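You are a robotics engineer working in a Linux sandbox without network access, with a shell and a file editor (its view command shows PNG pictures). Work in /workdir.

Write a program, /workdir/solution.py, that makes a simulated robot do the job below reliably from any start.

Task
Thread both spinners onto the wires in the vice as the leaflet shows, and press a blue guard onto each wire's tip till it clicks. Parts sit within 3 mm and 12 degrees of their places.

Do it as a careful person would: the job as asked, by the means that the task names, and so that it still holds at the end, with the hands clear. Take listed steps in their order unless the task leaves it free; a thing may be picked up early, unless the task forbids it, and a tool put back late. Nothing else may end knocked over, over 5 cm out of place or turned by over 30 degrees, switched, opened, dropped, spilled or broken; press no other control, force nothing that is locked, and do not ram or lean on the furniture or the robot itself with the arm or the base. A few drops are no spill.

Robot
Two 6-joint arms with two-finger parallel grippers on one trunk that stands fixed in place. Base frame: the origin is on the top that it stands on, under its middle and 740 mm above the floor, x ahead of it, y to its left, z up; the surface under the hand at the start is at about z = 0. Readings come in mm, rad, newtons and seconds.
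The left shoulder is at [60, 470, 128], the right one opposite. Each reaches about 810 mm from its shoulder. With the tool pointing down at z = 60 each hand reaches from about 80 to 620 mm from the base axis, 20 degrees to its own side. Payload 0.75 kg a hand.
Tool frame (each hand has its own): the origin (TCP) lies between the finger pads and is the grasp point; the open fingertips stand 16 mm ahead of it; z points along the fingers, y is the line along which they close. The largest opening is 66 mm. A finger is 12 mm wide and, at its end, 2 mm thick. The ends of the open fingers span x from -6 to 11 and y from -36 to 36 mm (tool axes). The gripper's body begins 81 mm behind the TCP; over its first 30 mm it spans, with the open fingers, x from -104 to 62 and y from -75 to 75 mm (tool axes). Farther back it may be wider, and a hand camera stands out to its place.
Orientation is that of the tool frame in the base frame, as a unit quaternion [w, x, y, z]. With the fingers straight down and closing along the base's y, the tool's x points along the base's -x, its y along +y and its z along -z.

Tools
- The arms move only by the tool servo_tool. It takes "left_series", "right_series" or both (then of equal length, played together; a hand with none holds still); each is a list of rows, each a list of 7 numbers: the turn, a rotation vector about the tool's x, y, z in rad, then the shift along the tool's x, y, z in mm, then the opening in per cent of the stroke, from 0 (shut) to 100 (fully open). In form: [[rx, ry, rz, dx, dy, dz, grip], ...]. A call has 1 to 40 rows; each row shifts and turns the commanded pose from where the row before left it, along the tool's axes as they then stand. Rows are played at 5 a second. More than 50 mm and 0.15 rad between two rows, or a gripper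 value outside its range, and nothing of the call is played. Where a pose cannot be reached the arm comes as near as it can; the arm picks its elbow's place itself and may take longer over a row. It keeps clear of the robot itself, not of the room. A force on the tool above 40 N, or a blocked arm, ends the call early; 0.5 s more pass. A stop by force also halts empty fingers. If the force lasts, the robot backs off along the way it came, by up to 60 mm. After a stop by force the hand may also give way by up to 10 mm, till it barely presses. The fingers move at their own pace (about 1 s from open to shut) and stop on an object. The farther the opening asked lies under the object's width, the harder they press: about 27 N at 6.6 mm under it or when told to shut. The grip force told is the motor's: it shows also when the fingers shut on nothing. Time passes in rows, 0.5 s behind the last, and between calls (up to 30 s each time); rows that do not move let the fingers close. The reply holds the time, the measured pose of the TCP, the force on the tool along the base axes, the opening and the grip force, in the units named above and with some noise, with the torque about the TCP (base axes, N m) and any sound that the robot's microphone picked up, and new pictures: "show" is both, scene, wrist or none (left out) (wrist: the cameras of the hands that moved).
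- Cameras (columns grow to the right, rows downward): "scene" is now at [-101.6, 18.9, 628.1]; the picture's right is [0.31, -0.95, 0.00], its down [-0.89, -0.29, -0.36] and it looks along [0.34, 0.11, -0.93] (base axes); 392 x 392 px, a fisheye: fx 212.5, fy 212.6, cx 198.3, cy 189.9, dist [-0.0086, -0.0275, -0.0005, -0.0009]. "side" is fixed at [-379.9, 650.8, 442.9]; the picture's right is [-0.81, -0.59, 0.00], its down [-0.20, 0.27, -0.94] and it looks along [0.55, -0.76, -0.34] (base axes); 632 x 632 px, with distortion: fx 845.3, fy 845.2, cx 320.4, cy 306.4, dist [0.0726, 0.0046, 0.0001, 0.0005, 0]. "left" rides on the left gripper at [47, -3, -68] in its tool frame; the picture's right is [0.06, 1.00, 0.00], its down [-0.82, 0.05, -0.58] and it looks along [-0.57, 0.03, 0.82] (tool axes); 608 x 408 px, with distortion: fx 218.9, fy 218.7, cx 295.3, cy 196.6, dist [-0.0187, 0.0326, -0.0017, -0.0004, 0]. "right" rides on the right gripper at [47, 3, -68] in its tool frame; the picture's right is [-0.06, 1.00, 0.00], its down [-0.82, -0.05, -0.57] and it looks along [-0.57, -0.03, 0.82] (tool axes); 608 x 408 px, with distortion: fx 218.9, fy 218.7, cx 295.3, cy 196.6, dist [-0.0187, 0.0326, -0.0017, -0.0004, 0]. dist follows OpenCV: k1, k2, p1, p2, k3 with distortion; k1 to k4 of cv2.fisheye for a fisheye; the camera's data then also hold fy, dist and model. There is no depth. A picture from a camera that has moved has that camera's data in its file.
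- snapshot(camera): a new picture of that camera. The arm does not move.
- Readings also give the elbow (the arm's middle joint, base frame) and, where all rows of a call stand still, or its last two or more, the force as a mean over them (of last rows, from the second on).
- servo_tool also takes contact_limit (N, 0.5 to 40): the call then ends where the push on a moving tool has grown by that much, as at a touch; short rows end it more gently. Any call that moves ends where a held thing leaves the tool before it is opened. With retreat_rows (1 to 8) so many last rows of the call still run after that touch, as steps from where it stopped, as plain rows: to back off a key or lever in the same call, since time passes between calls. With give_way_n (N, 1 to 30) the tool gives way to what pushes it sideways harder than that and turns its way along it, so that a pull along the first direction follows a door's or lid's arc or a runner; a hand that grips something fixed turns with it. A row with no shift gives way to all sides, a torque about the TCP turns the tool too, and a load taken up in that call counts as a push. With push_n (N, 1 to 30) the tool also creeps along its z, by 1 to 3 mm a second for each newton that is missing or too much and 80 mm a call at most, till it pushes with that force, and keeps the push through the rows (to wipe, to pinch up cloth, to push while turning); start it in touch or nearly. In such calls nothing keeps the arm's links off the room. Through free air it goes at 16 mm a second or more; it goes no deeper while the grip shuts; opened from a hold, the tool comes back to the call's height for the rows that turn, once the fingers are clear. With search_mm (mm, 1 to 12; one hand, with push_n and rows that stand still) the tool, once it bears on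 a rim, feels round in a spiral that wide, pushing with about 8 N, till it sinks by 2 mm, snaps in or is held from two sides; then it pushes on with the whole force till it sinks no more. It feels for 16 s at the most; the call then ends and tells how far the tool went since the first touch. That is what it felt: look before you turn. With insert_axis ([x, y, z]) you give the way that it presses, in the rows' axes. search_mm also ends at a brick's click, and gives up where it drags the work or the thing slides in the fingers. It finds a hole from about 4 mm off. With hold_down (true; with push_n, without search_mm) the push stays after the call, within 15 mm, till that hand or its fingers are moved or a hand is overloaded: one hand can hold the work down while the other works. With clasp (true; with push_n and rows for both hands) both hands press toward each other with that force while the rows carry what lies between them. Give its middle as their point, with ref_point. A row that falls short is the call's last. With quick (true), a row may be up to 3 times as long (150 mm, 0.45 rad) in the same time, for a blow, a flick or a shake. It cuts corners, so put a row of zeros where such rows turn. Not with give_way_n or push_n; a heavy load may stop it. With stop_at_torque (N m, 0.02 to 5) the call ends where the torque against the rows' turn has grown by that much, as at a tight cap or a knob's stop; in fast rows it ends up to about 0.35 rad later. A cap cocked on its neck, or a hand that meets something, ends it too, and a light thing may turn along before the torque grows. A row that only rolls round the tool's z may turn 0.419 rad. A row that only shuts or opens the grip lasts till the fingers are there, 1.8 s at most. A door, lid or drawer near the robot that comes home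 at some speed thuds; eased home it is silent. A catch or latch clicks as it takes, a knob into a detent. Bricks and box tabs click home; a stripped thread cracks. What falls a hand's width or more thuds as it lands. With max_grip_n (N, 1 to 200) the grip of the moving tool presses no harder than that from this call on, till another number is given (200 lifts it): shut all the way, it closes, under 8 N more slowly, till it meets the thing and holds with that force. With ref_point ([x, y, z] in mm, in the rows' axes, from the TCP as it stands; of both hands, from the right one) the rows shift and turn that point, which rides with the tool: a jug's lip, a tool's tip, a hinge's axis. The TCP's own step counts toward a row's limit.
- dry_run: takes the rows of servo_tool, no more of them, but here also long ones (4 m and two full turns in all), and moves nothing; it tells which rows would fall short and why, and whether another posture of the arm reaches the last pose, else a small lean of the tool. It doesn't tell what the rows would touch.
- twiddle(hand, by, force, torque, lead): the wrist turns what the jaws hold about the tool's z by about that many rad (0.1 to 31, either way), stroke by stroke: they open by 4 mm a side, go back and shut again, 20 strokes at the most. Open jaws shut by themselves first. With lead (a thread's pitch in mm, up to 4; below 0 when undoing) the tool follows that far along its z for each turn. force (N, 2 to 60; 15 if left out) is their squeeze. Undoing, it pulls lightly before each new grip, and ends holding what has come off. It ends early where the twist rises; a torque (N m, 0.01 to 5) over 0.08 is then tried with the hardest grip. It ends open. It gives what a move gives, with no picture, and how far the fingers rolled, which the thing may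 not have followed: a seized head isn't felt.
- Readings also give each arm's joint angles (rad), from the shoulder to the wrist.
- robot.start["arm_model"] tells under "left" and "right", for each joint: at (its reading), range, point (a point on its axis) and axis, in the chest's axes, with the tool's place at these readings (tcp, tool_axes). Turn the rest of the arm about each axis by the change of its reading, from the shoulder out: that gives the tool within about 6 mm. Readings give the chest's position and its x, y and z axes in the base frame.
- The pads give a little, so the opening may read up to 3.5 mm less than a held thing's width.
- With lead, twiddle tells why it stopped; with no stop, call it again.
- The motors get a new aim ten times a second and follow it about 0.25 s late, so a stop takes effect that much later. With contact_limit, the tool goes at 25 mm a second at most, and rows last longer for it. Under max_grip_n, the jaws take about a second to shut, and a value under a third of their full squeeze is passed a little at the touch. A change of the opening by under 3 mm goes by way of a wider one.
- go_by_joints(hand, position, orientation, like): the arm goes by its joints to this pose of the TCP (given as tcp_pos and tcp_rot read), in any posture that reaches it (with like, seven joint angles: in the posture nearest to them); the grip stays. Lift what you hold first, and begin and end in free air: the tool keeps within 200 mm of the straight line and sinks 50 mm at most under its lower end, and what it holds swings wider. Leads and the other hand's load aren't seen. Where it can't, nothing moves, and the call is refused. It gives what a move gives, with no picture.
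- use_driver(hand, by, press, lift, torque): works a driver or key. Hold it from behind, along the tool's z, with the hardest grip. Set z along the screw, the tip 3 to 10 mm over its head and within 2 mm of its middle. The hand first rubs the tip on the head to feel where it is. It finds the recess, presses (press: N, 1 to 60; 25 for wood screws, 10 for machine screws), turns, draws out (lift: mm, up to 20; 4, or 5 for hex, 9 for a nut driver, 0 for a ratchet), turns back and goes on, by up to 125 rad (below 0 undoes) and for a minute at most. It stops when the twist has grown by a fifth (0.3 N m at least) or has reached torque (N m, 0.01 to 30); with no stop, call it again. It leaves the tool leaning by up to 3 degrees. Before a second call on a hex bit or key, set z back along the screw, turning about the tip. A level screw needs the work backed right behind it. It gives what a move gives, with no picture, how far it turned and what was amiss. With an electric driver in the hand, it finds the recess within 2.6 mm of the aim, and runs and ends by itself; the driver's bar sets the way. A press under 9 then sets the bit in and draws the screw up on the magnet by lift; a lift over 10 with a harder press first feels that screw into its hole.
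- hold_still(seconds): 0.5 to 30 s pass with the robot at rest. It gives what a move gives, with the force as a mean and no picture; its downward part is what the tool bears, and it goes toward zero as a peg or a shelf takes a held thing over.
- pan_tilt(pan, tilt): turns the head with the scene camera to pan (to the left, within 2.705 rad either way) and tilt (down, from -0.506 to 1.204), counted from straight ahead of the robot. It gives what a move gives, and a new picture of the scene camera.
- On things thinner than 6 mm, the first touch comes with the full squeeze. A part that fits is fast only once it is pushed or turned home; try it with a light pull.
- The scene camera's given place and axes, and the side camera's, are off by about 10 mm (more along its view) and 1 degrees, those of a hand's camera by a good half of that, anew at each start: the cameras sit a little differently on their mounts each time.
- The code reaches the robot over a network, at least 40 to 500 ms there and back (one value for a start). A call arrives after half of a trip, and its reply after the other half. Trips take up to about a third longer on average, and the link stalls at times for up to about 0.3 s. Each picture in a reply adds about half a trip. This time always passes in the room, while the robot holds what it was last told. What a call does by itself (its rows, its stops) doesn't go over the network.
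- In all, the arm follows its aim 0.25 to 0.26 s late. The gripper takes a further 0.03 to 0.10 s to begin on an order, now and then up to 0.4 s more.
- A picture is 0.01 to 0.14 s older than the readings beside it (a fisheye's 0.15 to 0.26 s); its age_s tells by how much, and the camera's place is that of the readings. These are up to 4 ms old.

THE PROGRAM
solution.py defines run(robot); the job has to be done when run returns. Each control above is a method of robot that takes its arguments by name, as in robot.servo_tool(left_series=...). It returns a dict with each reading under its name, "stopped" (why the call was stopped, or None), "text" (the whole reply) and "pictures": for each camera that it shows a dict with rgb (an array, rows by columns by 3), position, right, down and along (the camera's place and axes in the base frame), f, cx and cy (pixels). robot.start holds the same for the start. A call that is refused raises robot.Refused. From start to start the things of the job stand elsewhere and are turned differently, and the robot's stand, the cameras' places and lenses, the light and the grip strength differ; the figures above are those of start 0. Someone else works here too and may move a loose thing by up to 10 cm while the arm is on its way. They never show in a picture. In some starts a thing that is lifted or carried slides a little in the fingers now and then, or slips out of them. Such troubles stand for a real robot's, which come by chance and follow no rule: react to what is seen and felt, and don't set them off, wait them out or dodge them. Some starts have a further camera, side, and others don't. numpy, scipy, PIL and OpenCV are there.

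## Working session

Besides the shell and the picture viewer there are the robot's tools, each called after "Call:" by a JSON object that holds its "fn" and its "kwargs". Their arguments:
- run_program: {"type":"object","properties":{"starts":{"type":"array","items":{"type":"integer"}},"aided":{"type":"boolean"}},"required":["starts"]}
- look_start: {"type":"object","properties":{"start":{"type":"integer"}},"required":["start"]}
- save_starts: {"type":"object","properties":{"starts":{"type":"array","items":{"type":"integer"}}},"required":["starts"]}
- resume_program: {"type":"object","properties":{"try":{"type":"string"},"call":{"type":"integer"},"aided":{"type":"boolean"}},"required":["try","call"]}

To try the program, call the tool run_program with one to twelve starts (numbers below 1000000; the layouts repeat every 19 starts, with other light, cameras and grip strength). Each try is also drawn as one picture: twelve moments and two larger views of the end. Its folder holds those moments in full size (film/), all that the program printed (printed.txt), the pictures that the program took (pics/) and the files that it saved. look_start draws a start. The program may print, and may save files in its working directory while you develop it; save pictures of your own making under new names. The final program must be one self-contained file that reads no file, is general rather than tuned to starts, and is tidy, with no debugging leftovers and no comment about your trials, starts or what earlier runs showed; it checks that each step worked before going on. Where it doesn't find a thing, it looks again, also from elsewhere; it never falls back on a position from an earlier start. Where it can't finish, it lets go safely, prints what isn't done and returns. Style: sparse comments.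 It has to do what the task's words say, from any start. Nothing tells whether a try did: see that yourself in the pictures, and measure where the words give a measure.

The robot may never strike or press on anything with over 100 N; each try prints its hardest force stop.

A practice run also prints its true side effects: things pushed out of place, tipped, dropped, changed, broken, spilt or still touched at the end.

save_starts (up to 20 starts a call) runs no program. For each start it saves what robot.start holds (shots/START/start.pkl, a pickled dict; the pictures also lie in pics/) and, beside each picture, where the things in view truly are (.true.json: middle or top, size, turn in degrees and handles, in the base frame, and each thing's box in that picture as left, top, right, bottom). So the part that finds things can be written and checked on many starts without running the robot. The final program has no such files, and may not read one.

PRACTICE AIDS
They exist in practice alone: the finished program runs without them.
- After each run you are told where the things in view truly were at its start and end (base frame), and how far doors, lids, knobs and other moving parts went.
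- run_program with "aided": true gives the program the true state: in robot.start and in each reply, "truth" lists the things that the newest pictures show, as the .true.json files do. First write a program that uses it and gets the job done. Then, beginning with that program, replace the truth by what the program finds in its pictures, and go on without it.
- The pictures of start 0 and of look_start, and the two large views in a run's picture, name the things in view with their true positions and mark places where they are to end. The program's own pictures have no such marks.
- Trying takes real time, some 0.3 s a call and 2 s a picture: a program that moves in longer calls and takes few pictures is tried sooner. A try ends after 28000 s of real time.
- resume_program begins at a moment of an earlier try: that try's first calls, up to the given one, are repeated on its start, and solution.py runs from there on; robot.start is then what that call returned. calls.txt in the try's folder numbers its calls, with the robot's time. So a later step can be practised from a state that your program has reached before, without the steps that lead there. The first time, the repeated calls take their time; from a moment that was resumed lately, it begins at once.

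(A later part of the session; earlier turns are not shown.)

```bash
cd /workdir; cat src/a_geom.py src/b_view.py src/c_arm.py src/d_kit.py
```

```text
"""Thread two fishing spinners on the wires of the vice and cap them with the blue guards."""
import cv2
import numpy as np
from scipy.ndimage import median_filter
from scipy.spatial.transform import Rotation

EX, EY, EZ = np.eye(3)
DEG = np.pi / 180


def rot(v):
    return cv2.Rodrigues(np.asarray(v, float))[0]


def rotvec(R):
    return Rotation.from_matrix(R).as_rotvec()


def unit(v):
    v = np.asarray(v, float)
    return v / (np.linalg.norm(v, axis=-1, keepdims=True) + 1e-12)


def frame(R=np.eye(3), p=(0, 0, 0)):
    T = np.eye(4)
    T[:3, :3], T[:3, 3] = R, p
    return T


def inverse(T):
    return frame(T[:3, :3].T, -T[:3, :3].T @ T[:3, 3])


def carry(T, points):
    return np.asarray(points, float) @ T[:3, :3].T + T[:3, 3]


def nudge(T, d):
    """T shifted by d[:3] and turned about its own origin by d[3:], both in the outer axes."""
    return frame(rot(d[3:6]) @ T[:3, :3], T[:3, 3] + d[:3])


def gap(A, B):
    return np.r_[A[:3, 3] - B[:3, 3], rotvec(A[:3, :3] @ B[:3, :3].T)]


def tool_axes(heading, lean):
    """Tool pointing down with its camera toward `heading`; a positive lean lifts the camera's side."""
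    return rot(EZ * heading) @ rot(-EY * lean) @ np.diag([1.0, -1.0, -1.0])


class View:
    """A picture with its lens and the camera's pose T in the kit's frame."""

    def __init__(self, picture, T):
        self.rgb = cv2.GaussianBlur(np.asarray(picture['rgb'], np.float32), (0, 0), 0.5)
        self.size = np.array(self.rgb.shape[1::-1])
        self.f = np.array([picture['f'], picture.get('fy', picture['f'])])
        self.c = np.array([picture['cx'], picture['cy']])
        self.dist = np.array(picture.get('dist', np.zeros(5)), float)
        self.fisheye = picture.get('model') == 'fisheye'
        self.T = T
        self.hidden = np.zeros(self.rgb.shape[:2], np.uint8)

    @property
    def eye(self):
        return self.T[:3, 3]

    def local(self, points):
        return (np.asarray(points, float) - self.eye) @ self.T[:3, :3]

    def project(self, points):
        P, k = self.local(points), self.dist
        if self.fisheye:
            r = np.hypot(P[..., 0], P[..., 1]) + 1e-9
            a = np.arctan2(r, P[..., 2])
            return P[..., :2] * (a * np.polyval([*k[3::-1], 1], a * a) / r)[..., None] * self.f + self.c
        z = np.maximum(P[..., 2], np.hypot(P[..., 0], P[..., 1]) / 2.5 + 1e-6)
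        x, y = P[..., 0] / z, P[..., 1] / z
        r2 = x * x + y * y
        g = 1 + r2 * (k[0] + r2 * (k[1] + r2 * k[4]))
        return np.stack([x * g + 2 * k[2] * x * y + k[3] * (r2 + 2 * x * x),
                         y * g + 2 * k[3] * x * y + k[2] * (r2 + 2 * y * y)], -1) * self.f + self.c

    def rays(self, pixels):
        K = np.array([[self.f[0], 0, self.c[0]], [0, self.f[1], self.c[1]], [0, 0, 1]])
        uv = np.asarray(pixels, float).reshape(-1, 1, 2)
        if self.fisheye:
            n = cv2.fisheye.undistortPoints(uv, K, self.dist)
        else:
            n = cv2.undistortPointsIter(uv, K, self.dist, None, None, (cv2.TERM_CRITERIA_COUNT, 20, 0))
        return unit(np.c_[n[:, 0], np.ones(len(n))]) @ self.T[:3, :3].T

    def on_level(self, pixels, z):
        d = self.rays(pixels)
        return self.eye + d * ((z - self.eye[2]) / np.minimum(d[:, 2], -1e-3))[:, None]

    def shows(self, pixels, margin=3):
        uv = np.asarray(pixels)
        i = np.clip(np.round(uv), 0, self.size - 1).astype(int)
        return np.all((uv >= margin) & (uv <= self.size - 1 - margin), -1) & (self.hidden[i[..., 1], i[..., 0]] == 0)

    def hull(self, vertices):
        """Indices of the vertices that make up the outline of a convex body, clockwise in the picture."""
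        P = self.local(vertices)
        return cv2.convexHull((P[:, :2] / np.maximum(P[:, 2:], 1)).astype(np.float32), returnPoints=False)[:, 0]

    def paint(self, mask, vertices, margin=0):
        ring = vertices[self.hull(vertices)]
        ring = np.linspace(ring, np.roll(ring, -1, 0), 6, endpoint=False, axis=1).reshape(-1, 3)
        polygon = [np.round(self.project(ring) * 16).astype(np.int32)]
        cv2.fillPoly(mask, polygon, 1, shift=4)
        if margin:
            cv2.polylines(mask, polygon, True, 1, 2 * margin, shift=4)
        return mask


def sample(image, pixels):
    uv = np.asarray(pixels, np.float32)
    flat = uv.reshape(-1, uv.shape[-2], 2) if uv.ndim > 2 else uv[None]
    out = cv2.remap(image, flat, None, cv2.INTER_LINEAR, borderMode=cv2.BORDER_REPLICATE)
    return out.reshape(uv.shape[:-1] + image.shape[2:])


def camera_frame(picture):
    axes = np.array([picture['right'], picture['down'], picture['along']], float).T
    return frame(Rotation.from_matrix(axes).as_matrix(), picture['position'])


def ramp(x, low, high):
    return np.clip((x - low) / (high - low), 0, 1)


def outline(view, vertices, spacing=2.0):
    """Points and tangents along the outline of a convex body."""
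    ring = vertices[view.hull(vertices)]
    ring = np.vstack([ring, ring[:1]])
    along = np.r_[0, np.cumsum(np.linalg.norm(np.diff(view.project(ring), axis=0), axis=1) + 1e-6)]
    at = np.linspace(0, along[-1], int(np.clip(along[-1] / spacing, 8, 300)), endpoint=False)
    i = np.searchsorted(along, at, 'right') - 1
    side = ring[i + 1] - ring[i]
    return ring[i] + side * ((at - along[i]) / (along[i + 1] - along[i]))[:, None], unit(side)


def line(a, b, spacing):
    count = int(np.linalg.norm(np.subtract(b, a)) / spacing) + 1
    points = np.linspace(a, b, 2 * count + 1)[1::2]
    return points, np.tile(unit(np.subtract(b, a)), (count, 1))


class Edges:
    """Steps in a picture across outline points (inside on the tangent's right), rated by cue(inner, outer)."""

    def __init__(self, view, points, tangents, cue, reach, weight=1.0):
        uv = view.project(points)
        seen = view.shows(uv)
        self.points, uv = points[seen], uv[seen]
        self.count, self.weight, self.uv = len(uv), weight, uv
        if not self.count:
            return
        along = unit(view.project(self.points + 0.05 * tangents[seen]) - uv)
        self.normal = along[:, ::-1] * [1, -1]
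        self.slope = np.einsum('nij,nj->ni', view.project(self.points[:, None] + 0.05 * np.eye(3)) - uv[:, None],
                               self.normal) / 0.05
        steps = np.arange(-reach - 2, reach + 2.1, 0.5)
        across = uv[:, None] + steps[:, None] * self.normal[:, None]
        colour = sum(sample(view.rgb, across + k * along[:, None]) for k in (-0.8, 0, 0.8)) / 3
        rise = np.linalg.norm(colour[:, 2:] - colour[:, :-2], axis=-1)[:, 2:-2]
        before, here, after = rise[:, :-2], rise[:, 1:-1], rise[:, 2:]
        peak = (here > before) & (here >= after) & view.shows(across[:, 4:-4], 2)
        self.offset = steps[4:-4] + 0.25 * (before - after) / np.minimum(before + after - 2 * here, -1e-6) * peak
        inner, outer = np.log(colour[:, :-8] + 12), np.log(colour[:, 8:] + 12)
        sharp = here / (np.linalg.norm(colour[:, 4:-4], axis=-1) + 40)
        self.strength = peak * ramp(sharp, 0.015, 0.09) * cue(inner, outer)
        best = np.argsort(-self.strength, axis=1)[:, :6]
        self.offset, self.strength = (np.take_along_axis(a, best, 1) for a in (self.offset, self.strength))

    def motion(self, centre):
        """Change of the offsets when the points shift, and turn about the centre."""
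        return np.hstack([self.slope, np.cross(self.points - centre, self.slope)])


def settle(groups, rates, start, stiffness, widths):
    """Step that lays the outlines on their edges, against a prior that is `start` away; also its information and fit."""
    J = np.vstack(rates)
    offset, strength = np.vstack([g.offset for g in groups]), np.vstack([g.strength for g in groups])
    weight = np.concatenate([np.full(g.count, g.weight) for g in groups])
    step = np.zeros(J.shape[1])
    for width in widths:
        near = strength * np.exp(-0.5 * ((offset - (J @ step)[:, None]) / width) ** 2)
        total = near.sum(1)
        w = weight * total / (total + 0.15) / (1.5 * width) ** 2
        information = J.T @ (J * w[:, None])
        step = np.linalg.solve(information + stiffness, J.T @ (w * (near * offset).sum(1) / (total + 1e-9)) + stiffness @ start)
    return step, information, near.max(1)


def narrowing(reach):
    return np.geomspace(max(reach / 2, 0.8), max(reach / 8, 0.7), 7)


UPPER, FOREARM, HAND = np.array([59.55, 0, 300]), 300, 200
LOW = np.array([-2.6, -0.9, 0.4, -2.9, 0.25, -2.97])
HIGH = np.array([2.6, 1.17, 2.9, 2.9, 2.13, 2.97])
FRICTION = np.array([4.5, 12, 11, 4.5, 4.5, 6]) / 1000
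OPEN, FINGERTIP, PINCH = 66.0, 15.2, np.array([3.2, 0, 11.5])


def spin(axis, angle):
    c, s = np.cos(angle), np.sin(angle)
    i, j = (axis + 1) % 3, (axis + 2) % 3
    R = np.zeros(np.shape(angle) + (3, 3))
    R[..., axis, axis], R[..., i, i], R[..., j, j], R[..., j, i], R[..., i, j] = 1, c, c, s, -s
    return R


def links(q):
    """Axes of the six links and the places of elbow, wrist and TCP from the shoulder, for one posture or many."""
    axes = [spin(2, q[..., 0])]
    for j, axis in enumerate((1, 1, 2, 1, 2), 1):
        axes.append(axes[-1] @ spin(axis, q[..., j]))
    elbow = axes[1] @ UPPER
    wrist = elbow + FOREARM * axes[2][..., 2]
    return axes, elbow, wrist, wrist + HAND * axes[5][..., 2]


def forward(q):
    axes, _, _, tcp = links(q)
    return frame(axes[5], tcp)


def jacobian(q):
    axes, elbow, wrist, tcp = links(q)
    turn = np.array([R[:, axis] for R, axis in zip(axes, (2, 1, 1, 2, 1, 2))])
    lever = tcp - np.array([0 * tcp, 0 * tcp, elbow, wrist, wrist, wrist])
    return np.vstack([np.cross(turn, lever).T, turn.T])


def backward(T):
    """The elbow-up posture for a pose of the TCP from the shoulder; None if it is out of reach."""
    w = T[:3, 3] - HAND * T[:3, 2]
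    reach, upper, crank = np.linalg.norm(w), np.linalg.norm(UPPER), np.arctan2(UPPER[0], UPPER[2])
    if not 100 < reach < upper + FOREARM - 1:
        return None
    pan = np.arctan2(w[1], w[0])
    lift = np.arctan2(np.hypot(*w[:2]), w[2]) - np.arccos((upper ** 2 + reach ** 2 - FOREARM ** 2) / (2 * upper * reach))
    bend = np.pi - np.arccos((upper ** 2 + FOREARM ** 2 - reach ** 2) / (2 * upper * FOREARM))
    R = (spin(2, pan) @ spin(1, lift + bend)).T @ T[:3, :3]
    return np.array([pan, lift - crank, bend + crank, np.arctan2(R[1, 2], R[0, 2]),
                     np.arccos(np.clip(R[2, 2], -1, 1)), np.arctan2(R[2, 1], -R[2, 0])])


def hand_balls(opening):
    """Spheres (x, y, z, radius) that cover the gripper, in its tool frame."""
    balls = [[0, 0, -92, 22], [-8, 0, -118, 38], [-50, 0, -118, 22], [-85, 0, -113, 32], [52, 0, -80, 17],
             [30, 0, -110, 25], [0, 0, -160, 40], [0, 0, -200, 42]]
    for side in (-1, 1):
        balls += [[0, side * y, -90, 21] for y in (30, 62)]
        balls += [[x, side * (opening / 2 + y), z, r] for x, y, z, r in (
            (0, 1.3, 13.2, 2), (3.3, 1.3, 13.2, 2), (6.6, 1.3, 13.2, 2), (-0.5, 3, 7, 4), (6.5, 3, 7, 4),
            (-2.5, 5, -1, 5.5), (7, 5, -1, 5.5), (-5, 8, -12, 8), (7, 8, -12, 8), (0, 14, -30, 19),
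            (0, 22, -50, 27), (0, 22, -72, 24))]
    return np.array(balls, float)


def stride(postures, pace=1.0):
    """Postures along straight lines in joint space, no farther apart than a row may go."""
    out = [postures[0]]
    for a, b in zip(postures, postures[1:]):
        axes, _, _, tcp = links(np.linspace(a, b, 9))
        turn = np.linalg.norm(np.diff(axes[5], axis=0), axis=(1, 2)).max() / np.sqrt(2)
        need = 8 * max(np.linalg.norm(np.diff(tcp, axis=0), axis=1).max() / 44, turn / 0.135)
        out += list(np.linspace(a, b, int(max(need, np.abs(b - a).max() / 0.16) / pace) + 2)[1:])
    return np.array(out)


def finger(side, opening):
    """Corners of a finger's tapering end, and of the block at its root."""
    tip = np.array([[8.3, 0, 0], [-1.6, 0, 0], [-1.6, 1.7, 0], [8.3, 1.7, 0]]) + FINGERTIP * EZ
    taper = np.array([[0.2, 0.1, -1], [-0.36, 0.1, -1], [-0.36, 0.44, -1], [0.2, 0.44, -1]])
    root = [(x, y, z) for x in (-26, 20) for y, z in ((4, -33), (36, -38), (4, -62), (50, -62))]
    return [(np.array(p) + [0, opening / 2, 0]) * [1, side, 1] for p in (np.vstack([tip, tip + 62 * taper]), root)]


def fit_mount(view, mount):
    """The camera's pose on the gripper, from the outline of the open fingers."""
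    sides = []
    for side in (-1, 1):
        c = finger(side, OPEN)[0]
        for a, b in ((c[3] + (c[7] - c[3]) * 0.5, c[3]), (c[0], c[1]), (c[1], c[1] + (c[5] - c[1]) * 0.5)):
            points, tangents = line(a + unit(b - a), b - unit(b - a), 0.8)
            sides.append((points, -side * tangents))
    view.T = mount
    for reach in (40, 30, 16, 8, 4, 3):
        edges = Edges(view, *map(np.vstack, zip(*sides)), dark_to_light, reach)
        step, _, fit = settle([edges], [-edges.motion(view.eye)], gap(mount, view.T),
                              np.diag(np.array([4, 4, 4, 0.004, 0.004, 0.004]) ** -2.0), narrowing(reach))
        view.T = nudge(view.T, step)
    return view.T, fit.mean()


BOARD, BOARD_TOP = np.array([104.6, 309.7]), 9
VICE, VICE_TOP = np.array([[-84.6, -84.5], [-15.6, 84.5]]), 37.4
PEGS = np.array([(u, v) for u in (-29, 23, 75) for v in (-140, 140, 200)]
                + [(-29, -200), (23, -200), (23, -260), (75, -225), (23, 260), (75, 260)], float)
BEAD_Z, COLLET_TOP = 22, 67


def lathe(profile, count=24):
    """Vertices of a body turned about z from (radius, height) pairs."""
    a = np.arange(count) * 2 * np.pi / count
    return np.vstack([np.c_[r * np.cos(a), r * np.sin(a), np.full(count, z)] for r, z in profile])


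BEAD = lathe([(np.sqrt(6.35 ** 2 - z * z), z) for z in np.linspace(-5, 5, 9)])
COLLAR = lathe([(12, 39.5), (12, 45)], 32)
WIRES = {'long': np.array([-50, 50, 193.0]), 'short': np.array([-50, -50, 173.3])}


def warmth(c):
    return c[..., 0] - c[..., 2]


def any_step(inner, outer):
    return ramp(np.linalg.norm(inner - outer, axis=-1), 0.08, 0.35)


def wood_to_bench(inner, outer):
    return ramp(warmth(inner) - warmth(outer), 0.1, 0.3) * ramp(outer[..., 2] - inner[..., 2], -0.3, -0.1)


def top_to_side(inner, outer):
    return ramp(inner[..., 0] - outer[..., 0], 0.1, 0.3) * ramp(warmth(inner), 0.35, 0.55)


def vice_to_wood(inner, outer):
    return ramp(outer[..., 0] - inner[..., 0], 0.3, 0.6) * ramp(warmth(outer) - warmth(inner), 0.0, 0.2)


def dark_to_light(inner, outer):
    return ramp((outer - inner).mean(-1), 0.15, 0.5) * ramp(inner.mean(-1), 4.7, 4.3)


def tinted(channel):
    def cue(inner, outer):
        step = inner - outer
        return ramp(step[..., channel] - step.mean(-1), 0.04, 0.15)
    return cue


def top_sides(view, low, high, z):
    """The four top edges of a box, each with whether the side below it faces the camera."""
    corners = np.array([[low[0], low[1], z], [low[0], high[1], z], [high[0], high[1], z], [high[0], low[1], z]], float)
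    for a, b in zip(corners, np.roll(corners, -1, 0)):
        yield a, b, np.cross(EZ, b - a) @ (view.eye - a) > 0


def landmarks(view, reach, beads):
    groups = []
    for a, b, facing in top_sides(view, -BOARD, BOARD, BOARD_TOP):
        groups.append(Edges(view, *line(a, b, 4), top_to_side if facing else wood_to_bench, reach, 0.5 if facing else 1))
    for a, b, facing in top_sides(view, *VICE, VICE_TOP):
        if not facing:
            groups.append(Edges(view, *line(a + 4 * unit(b - a), b - 4 * unit(b - a), 3), vice_to_wood, reach))
        elif reach > 8:
            groups.append(Edges(view, *line(a - 28 * EZ, b - 28 * EZ, 3), vice_to_wood, reach))
    for channel, tip in enumerate(WIRES.values()):
        groups.append(Edges(view, *outline(view, COLLAR + tip * [1, 1, 0]), tinted(channel), reach))
    if reach < 8:
        groups += [Edges(view, *outline(view, BEAD + place), any_step, reach) for place in beads]
    return [g for g in groups if g.count]


def locate(view, stiffness, reaches, beads=()):
    """Correct the camera's pose by the kit's edges; gives the information gained and the number of matches."""
    guess, information, matched = view.T, np.zeros((6, 6)), 0
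    for reach in reaches:
        groups = landmarks(view, reach, beads)
        if groups:
            step, information, fit = settle(groups, [-g.motion(view.eye) for g in groups], gap(guess, view.T),
                                            stiffness, narrowing(reach))
            view.T, matched = nudge(view.T, step), fit.sum()
    return information, matched


def find_kit(picture):
    """The robot's base frame as seen from the kit, by the head camera; None if the board doesn't show."""
    view, cell, best, found = View(picture, camera_frame(picture)), 5, 0.4, None
    u, v = np.mgrid[-150:151:cell, -355:356:cell]
    pattern = np.where((abs(u) < BOARD[0]) & (abs(v) < BOARD[1]), 1, -1).astype(np.float32)
    pattern[(u > VICE[0, 0]) & (u < VICE[1, 0]) & (abs(v) < VICE[1, 1])] = -1.5
    u, v = np.mgrid[-330:331:cell, -600:601:cell]
    for yaw in np.arange(-24, 25, 2) * DEG:
        trial = frame(rot(EZ * yaw), [280, 0, 0])
        colour = np.log(sample(view.rgb, view.project(carry(trial, np.dstack([u, v, 0 * u + BOARD_TOP])))) + 12)
        match = cv2.matchTemplate(warmth(colour) + 0.5 * colour[..., 0], pattern, cv2.TM_CCOEFF_NORMED)
        _, score, _, (j, i) = cv2.minMaxLoc(match)
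        if score > best:
            best, found = score, trial @ frame(p=[u[i, j] + 150, v[i, j] + 355, 0])
    if found is None:
        return None
    head = view.T
    view.T = inverse(found) @ head
    locate(view, np.diag(np.array([12, 12, 12, 0.02, 0.02, 0.03]) ** -2.0), (10, 5, 3))
    kit = head @ inverse(view.T)
    return inverse(frame(rot(EZ * rotvec(kit[:3, :3])[2]), kit[:3, 3] * [1, 1, 0]))
```

```bash
cd /workdir; cat src/e_parts.py src/f_room.py src/g_hand.py
```

```text
class Shape:
    """A kind of part about its middle, the bore along z: convex pieces, and the ends that show a hole."""

    def __init__(self, profile, polar=False, holes=(-1, 1), wings=False):
        self.profile, self.polar, self.holes, self.wings = np.array(profile, float), polar, holes, wings
        self.radius, self.half = self.profile.max(0)
        self.pieces = [lathe(profile, 32)]
        inset = max(self.half - 0.7 * self.radius, 0)
        self.rods = [(-inset * EZ, inset * EZ, self.radius + 0.3)]
        if wings:
            x = [4.5, 7, 10, 13, 16, 19, 21.5, 23.5, 24.4]
            wide = [1.7, 3.6, 5.2, 6.05, 6.46, 6.2, 5.1, 3, 0.5]
            wing = carry(frame(rot(EX * PITCH)), [(a, s * b, z) for a, b in zip(x, wide) for s in (-1, 1) for z in (-0.4, 0.4)])
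            self.pieces += [wing, wing * [-1, -1, 1]]
            self.rods += [(s * 14 * EX, s * 19 * EX, 5.6) for s in (-1, 1)] + [(-12 * EX, 12 * EX, 3)]
        self.vertices = np.vstack(self.pieces)

    def resting(self, R, place):
        return frame(R, [*place[:2], floor_at(place) - (self.vertices @ R[2]).min()])

    def attitudes(self, headings):
        """The ways in which it may rest on a level surface."""
        if self.wings:
            return [rot(EZ * h) @ rot(EX * roll) for h in headings for roll in (0, 0.6, -0.6, 1.6)]
        tilts = (1.75, -1.75) if self.polar else (1.57,) if self.half > self.radius else (0.8, 1.57, 2.35)
        return [np.eye(3), rot(EX * np.pi)][:1 + self.polar] + [rot(EZ * h) @ rot(EY * t) for h in headings for t in tilts]


def barrel(half):
    return Shape([(6.95 - 2.7 * t * t, half * t) for t in np.linspace(-1, 1, 9)])


PITCH, BORE = 0.585, 2.7
SHAPES = {'bead': Shape([(np.sqrt(6.4 ** 2 - z * z), z) for z in np.linspace(-5, 5, 9)]),
          'sleeve': Shape([(4.6, -9), (5, -8.5), (5, 8.5), (4.6, 9)]), 'brass body': barrel(13), 'silver body': barrel(10),
          'bell': Shape([(8.8, -6.5), (8.8, -4), (8.5, -1), (7.6, 2), (6.1, 4.7), (4, 6.5)], polar=True),
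          'blade': Shape([(4.65, -6), (4.65, 6)], wings=True),
          'guard': Shape([(5.7, -8), (6, 0), (6, 5), (3.8, 8)], polar=True, holes=(-1,))}
HUES = {'red': (1.15, 0.35), 'orange': (0.92, 1.16), 'yellow': (0.31, 1.7), 'brass': (0.41, 1.15), 'green': (-0.3, 0.8),
        'blue': (-0.22, -0.4), 'white': (0.17, 0.25), 'black': (0.25, 0.33), 'silver': (0.21, 0.33)}
LEAFLET = [('red sleeve', 'green sleeve'), ('black bead', 'white bead'), ('brass body', 'silver body'),
           ('yellow bead', 'orange bead'), ('brass bell', 'yellow bead'), ('red bead', 'brass blade'),
           ('silver blade', 'black bead'), ('red bead', 'blue guard'), ('blue guard',)]


def hue(colour):
    return colour[..., :2] - colour[..., 1:]


class Part:
    """T is its pose in the kit's frame while it rests, `grip` its pose in the tool frame while it is held."""

    def __init__(self, name):
        self.name, (self.colour, self.kind) = name, name.split()
        self.shape = SHAPES.get(name) or SHAPES[self.kind]
        self.T, self.grip, self.taken, self.on_peg = None, None, None, False
        self.views, self.last_seen, self.inspected, self.lay = [], np.zeros(3), False, np.eye(3)

    def rods(self):
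        return [(carry(self.T, a), carry(self.T, b), r) for a, b, r in self.shape.rods]

    def balls(self):
        return np.array([[*carry(self.grip, p), r] for a, b, r in self.shape.rods for p in np.linspace(a, b, 3)])

    def cue(self, inner, outer):
        step = ramp(np.linalg.norm(inner - outer, axis=-1), 0.05, 0.25)
        if self.colour == 'silver' or self.colour in ('white', 'black') and self.grip is not None:
            return step
        if self.colour == 'black':
            return ramp((outer - inner).mean(-1), 0.08, 0.35)
        if self.colour == 'white':
            return np.maximum(ramp((inner - outer)[..., 2], 0.03, 0.2), 0.3 * step)
        toward = (unit(HUES[self.colour] - hue(outer)) * hue(inner - outer)).sum(-1)
        return np.maximum(ramp(toward, 0.03, 0.22), 0.2 * step)

    def edges(self, view, T, reach):
        pieces, groups = [carry(T, piece) for piece in self.shape.pieces], []
        rings = [view.project(piece[view.hull(piece)]) for piece in pieces] if self.shape.wings else []
        for i, piece in enumerate(pieces):
            points, tangents = outline(view, piece, 1.5)
            free = np.ones(len(points), bool)
            for ring in rings[:i] + rings[i + 1:]:
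                side, to = np.roll(ring, -1, 0) - ring, view.project(points)[:, None] - ring
                free &= (side[:, 0] * to[..., 1] - side[:, 1] * to[..., 0]).min(1) < 0
            groups.append(Edges(view, points[free], tangents[free], self.cue, reach))
        circle = lathe([(1, 0)], 20) @ T[:3, :3].T
        for end, (radius, z) in zip((-1, 1), self.shape.profile[[0, -1]]):
            middle, normal = carry(T, z * EZ), end * T[:3, 2]
            distance = np.linalg.norm(view.eye - middle)
            if reach <= 4 and (view.eye - middle) @ normal > 0.35 * distance:
                rims = [BORE] * (end in self.shape.holes) + [radius] * bool(distance < 130 or self.colour in ('silver', 'brass'))
                spokes = circle[::1 + (distance > 130)]
                groups += [Edges(view, middle + r * spokes, np.cross(spokes, normal), any_step, min(reach, 3)) for r in rims]
        return [g for g in groups if g.count]

    def fit(self, views, guess, spread, reaches, T=None):
        """The pose that lays the part on its edges in the views, the share of them that match, and its covariance."""
        stiffness = np.linalg.inv(spread) if np.ndim(spread) == 2 else np.diag(np.asarray(spread, float) ** -2)
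        T, share, information = guess if T is None else T, 0, 0
        for reach in reaches:
            groups = [g for view in views for g in self.edges(view, T, reach)]
            if sum(g.count for g in groups) < 12:
                return T, 0, np.linalg.inv(stiffness)
            step, information, match = settle(groups, [g.motion(T[:3, 3]) for g in groups], gap(guess, T), stiffness,
                                              narrowing(reach))
            T, share = nudge(T, step), match.mean()
        return T, share, np.linalg.inv(stiffness + information)

    def tint(self, views, T):
        """The colour that the views show where the part would be."""
        colours = [np.zeros((0, 3))]
        for view in views:
            inside = np.zeros_like(view.hidden)
            for piece in self.shape.pieces:
                view.paint(inside, carry(T, piece))
            colours.append(view.rgb[(cv2.erode(inside, None) > 0) & (view.hidden == 0)])
        colours = np.vstack(colours)
        return np.log(np.median(colours, 0) + 12) if len(colours) else np.zeros(3)

    def takes(self, colour):
        """Whether a colour can be this part's."""
        off = {name: np.linalg.norm((hue(colour) - h) * [1.5, 1]) for name, h in HUES.items()}
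        return off[self.colour] < min(off.values()) + (0.3 if self.colour in ('brass', 'yellow') else 0.15)

    def upright(self, T):
        return abs(T[2, 2]) > 0.99 and not self.shape.wings

    def rest(self, views, starts, reaches, loose=4.0):
        """The best of some resting poses, fitted to the views, with its share of matching edges."""
        found = []
        for T in starts:
            upright = self.upright(T)
            spread = [loose, loose, 0.4, 0.01, 0.01, 0.01] if upright else [loose, loose, 1.5, 0.2, 0.2, 0.3]
            T, share, _ = self.fit(views, T, spread, reaches)
            if upright and loose > 2:
                T, share, _ = self.fit(views, T, spread, reaches)
            found.append((T, share + 0.03 * (upright and T[2, 2] > 0)))
        note('  rest', self.name, [(round(float(f[1]), 2), int(np.degrees(np.arccos(np.clip(f[0][2, 2], -1, 1))))) for f in sorted(found, key=lambda f: -f[1])[:4]]) if loose < 4 else 0
        return max(found, key=lambda f: f[1])


def to_rods(points, a, b, radius):
    """Distance from each point to the nearest of some capsules."""
    d = b - a
    length = (d * d).sum(-1) + 1e-9
    along = points @ d.T - (a * d).sum(-1)
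    t = np.clip(along / length, 0, 1)
    square = (points * points).sum(-1)[..., None] - 2 * points @ a.T + (a * a).sum(-1) - t * (2 * along - t * length)
    return (np.sqrt(np.maximum(square, 0)) - radius).min(-1)


def to_box(points, low, high):
    return np.linalg.norm(points - np.clip(points, low, high), axis=-1)


def floor_at(point):
    if np.all((point[:2] > VICE[0]) & (point[:2] < VICE[1])):
        return VICE_TOP + 1
    return BOARD_TOP if np.all(np.abs(point[:2]) < BOARD) else 0


class Wire:
    def __init__(self, name):
        self.name, self.tip, self.stack = name, WIRES[name], []

    def top(self):
        return COLLET_TOP + sum(2 * part.shape.half for part in self.stack)

    def at(self, z, R=np.eye(3)):
        return frame(R, [*self.tip[:2], z])

    def rods(self):
        return [(self.at(60)[:3, 3], self.tip - EZ, 1.2)]


class Room:
    """What the arms must keep clear of, in the kit's frame."""

    def __init__(self, base, parts):
        self.base, self.parts, self.wires = base, parts, [Wire(name) for name in WIRES]
        self.leaflet = np.array([160.0, 0.0])

    def rods(self, skip, fixed):
        rods = [([u, v, 9], [u, v, 13], 4.5) for u, v in PEGS] + [([u, v, 9], [u, v, 25], 1) for u, v in PEGS]
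        rods += [([u, v, 38], [u, v, 56], 10.5) for u, v, _ in WIRES.values()]
        mast = ((0, 0, 0), (0, 0, 28), 54), ((0, 0, 40), (0, 0, 84), 35), ((0, 0, 90), (-125, 0, 600), 20)
        columns = [((60, y, 38), (60, y, 42), 126) for y in (-470, 470)]
        rods += [(carry(self.base, a), carry(self.base, b), r) for a, b, r in (*mast, *columns)]
        things = self.wires + [part for part in self.parts if part.T is not None and not fixed]
        rods += [rod for thing in things if thing not in skip for rod in thing.rods()]
        return [np.array(column, float) for column in zip(*rods)]

    def distance(self, points, skip=(), fixed=False):
        u, v, z = np.moveaxis(points, -1, 0)
        ahead = self.leaflet[0] + self.leaflet[1] * v - u
        boxes = (([*-BOARD, -9], [*BOARD, BOARD_TOP]), ([*VICE[0], 0], [*VICE[1], VICE_TOP + 1]),
                 ([185, -620, 0], [500, -262, 100]), ([185, 232, 0], [500, 620, 85]),
                 ([50, -620, 0], [175, -465, 40]), ([55, 445, 0], [175, 620, 40]))
        return np.min([z, v + 600, 480 - u, 640 - z, to_rods(points, *self.rods(skip, fixed)),
                       *(to_box(points, *box) for box in boxes),
                       np.max([0.89 * ahead + 0.45 * z, z - 270, v - 220, -245 - v], 0)], 0)


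class Trouble(Exception):
    """A step that didn't work and has to be planned anew."""


class Hand:
    """One arm with its gripper and camera; it learns the arm's errors from every picture of the kit."""

    def __init__(self, robot, name, room):
        self.robot, self.name, self.room = robot, name, room
        s = 1 if name == 'right' else -1
        self.sign, self.shoulder = np.array([s, 1, 1, s, 1, s]), np.array([60, -470 * s, 128.0])
        self.root = room.base @ frame(p=self.shoulder)
        self.errors = np.zeros(18)
        self.doubt = np.diag(np.r_[15, 15, 2, 0.005, 0.006, 0.015, 0.01, 0.007, 0.008, 0.03, 0.03, 0.04,
                                   0.5, 0.5, 0.7, 0.004, 0.004, 0.004] ** 2)
        self.mount = inverse(self.read(robot.start)) @ camera_frame(robot.start['pictures'][name])
        self.rest = backward(frame(tool_axes(np.pi, 0), [210, 100 * s, 140]))
        self.aim, self.in_step = self.q + sag(self.q), False
        self.goal, self.lag, self.sense, self.rounds = np.zeros(6), np.zeros(6), np.ones(6), 0
        self.opening, self.load, self.other = OPEN, None, None

    def read(self, reply):
        w, x, y, z = reply[self.name + '_tcp_rot']
        T = frame(Rotation.from_quat([x, y, z, w]).as_matrix(), reply[self.name + '_tcp_pos'])
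        q = np.delete(reply[self.name + '_joint angles'], 2) * self.sign
        weight = 1 / np.array([0.06] * 3 + [0.0008] * 3)
        miss = gap(frame(p=-self.shoulder) @ T, forward(q)) * weight
        self.q = q + np.linalg.lstsq(np.vstack([jacobian(q) * weight[:, None], np.eye(6) / 0.0004]),
                                     np.r_[miss, np.zeros(6)], rcond=None)[0]
        self.width = reply[self.name + '_width']
        return T

    def pose(self, q=None, errors=None):
        q, e = self.q if q is None else q, self.errors if errors is None else errors
        return nudge(self.root, e[:6]) @ forward(q + e[6:12]) @ nudge(np.eye(4), e[12:])

    def posture(self, T):
        e = self.errors
        q = backward(inverse(nudge(self.root, e[:6])) @ T @ inverse(nudge(np.eye(4), e[12:])))
        if q is not None and all(np.all((a > LOW) & (a < HIGH)) for a in (q, q - e[6:12])):
            return q - e[6:12]
        return None

    def balls(self, postures, opening=None):
        """Centres and radii of spheres that cover the gripper, what it holds, and the arm."""
        axes, elbow, wrist, tcp = links(np.atleast_2d(postures) + self.errors[6:12])
        balls = hand_balls(opening or max(self.width, self.opening))
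        if self.load and not opening:
            balls = np.vstack([balls, self.load.balls()])
        t = np.linspace(0, 1, 7)[:, None]
        centres = np.concatenate([tcp[:, None] + balls[:, :3] @ axes[5].transpose(0, 2, 1),
                                  elbow[:, None] * (1 - t) + wrist[:, None] * t,
                                  np.array([[0, 0, 230], [0, -35, 300], [0, 35, 300]]) @ axes[1].transpose(0, 2, 1)], 1)
        return carry(nudge(self.root, self.errors[:6]), centres), np.r_[balls[:, 3], [36] * 10]

    def clearance(self, postures, opening=None, skip=(), alone=False):
        """Free room round the arm at each posture; the bulky parts count as nearer than the fingers."""
        centres, radii = self.balls(postures, opening)
        radii = radii + 3 * (radii > 15)
        free = (self.room.distance(centres, skip) - radii).min(1)
        if not alone:
            theirs, sizes = self.other.balls(self.other.q)
            free = np.minimum(free, (to_rods(centres, theirs[0], theirs[0], sizes) - radii).min(1))
        folded = np.linalg.norm(centres[:, 3, None] - centres[:, -10:-4], axis=-1).min(1) < 55
        return np.where(folded, -1, free)

    def look(self, picture, q=None):
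        """The picture as a view placed by the kit's edges; the arm's errors are learnt on the way."""
        q = self.q if q is None else q
        guess = self.pose(q) @ self.mount
        rates = np.array([gap(self.pose(q, self.errors + 1e-5 * e) @ self.mount, guess) for e in np.eye(18)]).T / 1e-5
        spread = rates @ self.doubt @ rates.T + np.diag(np.array([0.6] * 3 + [0.0025] * 3) ** 2)
        view = self.view(picture, guess, self.width)
        blur = np.sqrt(np.trace(spread[:3, :3])) + 220 * np.sqrt(np.trace(spread[3:, 3:]))
        reaches = [r for r in (44, 30, 16, 8) if r < 2.5 * blur] + [4, 3]
        beads = [p.T[:3, 3] for p in self.room.parts if p.on_peg]
        information, view.matched = locate(view, np.linalg.inv(spread), reaches, beads)
        if view.matched > 30:
            gain = self.doubt @ rates.T
            self.errors = self.errors + gain @ np.linalg.solve(spread, gap(view.T, guess))
            self.doubt = self.doubt - gain @ np.linalg.solve(np.eye(6) + information @ spread, information) @ gain.T
        view.tool = view.T @ inverse(self.mount)
        view.slack = self.pose(q) @ inverse(view.tool)
        keep(T=view.T, tool=view.tool, q=q, hand=self.name, width=self.width, matched=view.matched, load=self.load and (self.load.name, self.load.grip), sum=int(np.sum(picture['rgb'], dtype=np.int64)))
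        return view

    def view(self, picture, T, opening):
        view = View(picture, T)
        for side in (-1, 1):
            for piece in finger(side, opening):
                view.paint(view.hidden, carry(T @ inverse(self.mount), piece), 2)
        return view

    def snap(self):
        return self.look(self.play([], show=True)['pictures'][self.name])

    def play(self, postures, show=False, wait=0, **options):
        """Command the postures one to a row; gives the last reply."""
        if not self.in_step:
            self.resync()
        poses = [forward(q) for q in (self.aim, *postures)]
        steps = [inverse(a) @ b for a, b in zip(poses, poses[1:])] + [np.eye(4)] * (wait + show)
        rows = [[*rotvec(T[:3, :3]).tolist(), *T[:3, 3].tolist(), float(100 * self.opening / OPEN)] for T in steps]
        while rows:
            last = {'show': 'wrist'} if show and len(rows) <= 40 else {}
            reply = self.robot.servo_tool(**{self.name + '_series': rows[:40]}, **last, **options)
            rows = rows[40:]
            self.read(reply)
            self.other.read(reply)
            if reply['stopped']:
                self.aim, self.in_step = self.q + sag(self.q), False
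                raise Trouble(reply['stopped'])
        self.aim = postures[-1] if len(postures) else self.aim
        return reply

    def resync(self):
        """Make the commanded pose known again, by ordering the arm to where it is."""
        T = forward(self.aim)
        x, y, z, w = Rotation.from_matrix(T[:3, :3]).as_quat().tolist()
        self.read(self.robot.go_by_joints(hand=self.name, position=(T[:3, 3] + self.shoulder).tolist(),
                                          orientation=[w, x, y, z], like=np.insert(self.aim * self.sign, 2, 0).tolist()))
        self.in_step = True

    def lifted(self, q, height=250):
        T = self.pose(q)
        for rise in np.linspace(max(height - T[2, 3], 0), 0, 8):
            above = self.posture(frame(p=rise * EZ) @ T)
            if above is not None:
                return above
        return q

    def route(self, start, goal, margin, tries):
        """Postures that lead from start to goal through free air; None if none are found."""
        ends = self.clearance([start, goal])

        def free(way):
            path = stride(way, 0.35)
            tcp = links(path)[3]
            room = np.minimum(*(e - 1.5 + 0.2 * np.linalg.norm(tcp - p, axis=1) for e, p in zip(ends, tcp[[0, -1]])))
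            return np.all(self.clearance(path) >= np.minimum(margin, room))

        a, b = self.lifted(start), self.lifted(goal)
        low_a, low_b = (self.lifted(q, self.pose(q)[2, 3] + 50) for q in (start, goal))
        ways = [[], [low_b], [low_a], [low_a, low_b], [b], [a], [a, b], [a, self.rest, b]]
        rng = np.random.default_rng(0)
        for _ in range(tries):
            spread = rng.uniform(0.2, 1) * np.array([0.5, 0.5, 0.5, 0.6, 0.5, 1])
            via = [np.clip(q + rng.normal(0, spread) - [0, 0.2, -0.1, 0, 0, 0], LOW, HIGH) for q in (a, (a + b) / 2, b)]
            ways.append([[a, low_a][rng.integers(2)], *[via[1:2], via[::2]][rng.integers(2)], [b, low_b][rng.integers(2)]])
        return next(([start, *way, goal] for way in ways if free([start, *way, goal])), None)

    def travel(self, goal, show=False, margin=18):
        start = self.aim - sag(self.aim)
        way = self.route(start, goal, margin, 0)
        if way is None and not self.other.parked():
            self.other.park()
        way = way or self.route(start, goal, margin, 40) or self.route(start, goal, margin / 2, 150)
        if way is None:
            raise Trouble('no free way for the %s arm' % self.name)
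        reply = self.play([q + sag(q) for q in stride(way)[1:]], show)
        return self.look(reply['pictures'][self.name]) if show else reply

    def reachable(self, T):
        q = self.posture(T)
        if q is None:
            raise Trouble('out of reach of the %s arm' % self.name)
        return q

    def approach(self, target, up, tolerance, tries=7):
        """Come down onto a pose, again and again, till the command allows for the joints' friction."""
        goal = self.reachable(target)
        way = goal - self.reachable(frame(p=16 * up) @ target)
        if np.abs(goal - self.goal).max() > 0.03:
            self.sense, self.lag, self.rounds = np.where(way < 0, -1, 1), np.zeros(6), 0
        self.goal, drag = goal, self.sense * FRICTION
        for _ in range(tries):
            end = goal + sag(goal) + self.lag + drag
            top = end - self.sense * np.maximum(way * self.sense, 0.012) - 2 * drag
            self.play([*stride([self.aim, (self.aim + top) / 2, top])[1:], top, (top + end) / 2, end], wait=1)
            miss = (self.pose() - target)[:3, 3]
            note('approach', miss, 1e3 * (goal - self.q))
            if np.linalg.norm(miss - (miss @ up) * up) < tolerance and abs(miss @ up) < 1.5 + tolerance:
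                break
            self.rounds += 1
            self.lag = self.lag + max(0.9 / self.rounds, 0.4) * np.clip(goal - self.q, -0.025, 0.025)

    def glide(self, shift, step=4.0, **options):
        """Go on in a straight line from where the last approach or glide ended."""
        start, count = self.pose(self.goal), int(np.linalg.norm(shift) / step) + 1
        path = np.array([self.reachable(frame(p=shift * t) @ start) for t in np.linspace(0, 1, count + 1)])
        sense = np.clip(np.gradient(path, axis=0) * count / np.linalg.norm(shift) / 0.0003, -1, 1)
        bias = sense * FRICTION + np.maximum(sense * self.sense, 0) * self.lag
        self.goal = path[-1]
        return self.play([q + sag(q) + b for q, b in zip(path, bias)], **options)

    def grip(self, opening, **options):
        """Move the fingers, with the joints' commands in the middle of their friction."""
        self.play([self.q + sag(self.q)])
        self.opening = opening
        self.play([], wait=1, **options)
        self.goal, self.lag = self.q, np.zeros(6)

    def rise(self, height):
        """Go straight up from where the hand is, as far toward that height as the arm reaches."""
        self.goal, self.lag = self.q, np.zeros(6)
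        shift = self.pose(self.lifted(self.q, height))[2, 3] - self.pose()[2, 3]
        if shift > 2:
            self.glide(shift * EZ, 8)

    def vantage(self, point, slope, distance, seen_from=()):
        """A posture near the present one from which the open hand's camera sees a point, `slope` off the vertical."""
        options = []
        for azimuth in np.arange(0, 360, 20) * DEG:
            ray = rot(EZ * azimuth) @ rot(EY * slope) @ EZ
            again = sum(3 * ramp(unit(eye - point) @ ray, 0.6, 1) for eye in seen_from)
            for turn, tilt in ((0, 0), (0, 0.35), (0.5, 0.2), (-0.5, 0.2), (np.pi, 0)):
                R = tool_axes(azimuth + turn, 0.85 + slope if turn == np.pi else 0.6 - slope + tilt)
                q = self.posture(frame(R, point + distance * ray - R @ self.mount[:3, 3]))
                if q is not None:
                    options.append((np.abs(q - self.q) @ [2, 2, 2, 1, 1, 0.5] + again + abs(turn) % np.pi + tilt, q, ray))
        for _, q, ray in sorted(options, key=lambda option: option[0]):
            sight_line = point + np.linspace(25, distance, 20)[:, None] * ray
            if self.clearance(q, OPEN, alone=True)[0] > 14 and self.room.distance(sight_line).min() > 4:
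                return q
        return None

    def parked(self):
        return np.abs(self.q - self.rest).max() < 0.1

    def park(self):
        start = self.aim - sag(self.aim)
        way = self.route(start, self.rest, 18, 40) or self.route(start, self.rest, 8, 150)
        if way is None:
            raise Trouble('no free way for the %s arm' % self.name)
        self.play([q + sag(q) for q in stride(way)[1:]])


def sag(q):
    """What a command needs on top of a posture to bear the arm's weight."""
    return np.array([0, -3.4e-5 * np.hypot(*links(q)[2][:2]), -0.009, 0, 0, 0])
```

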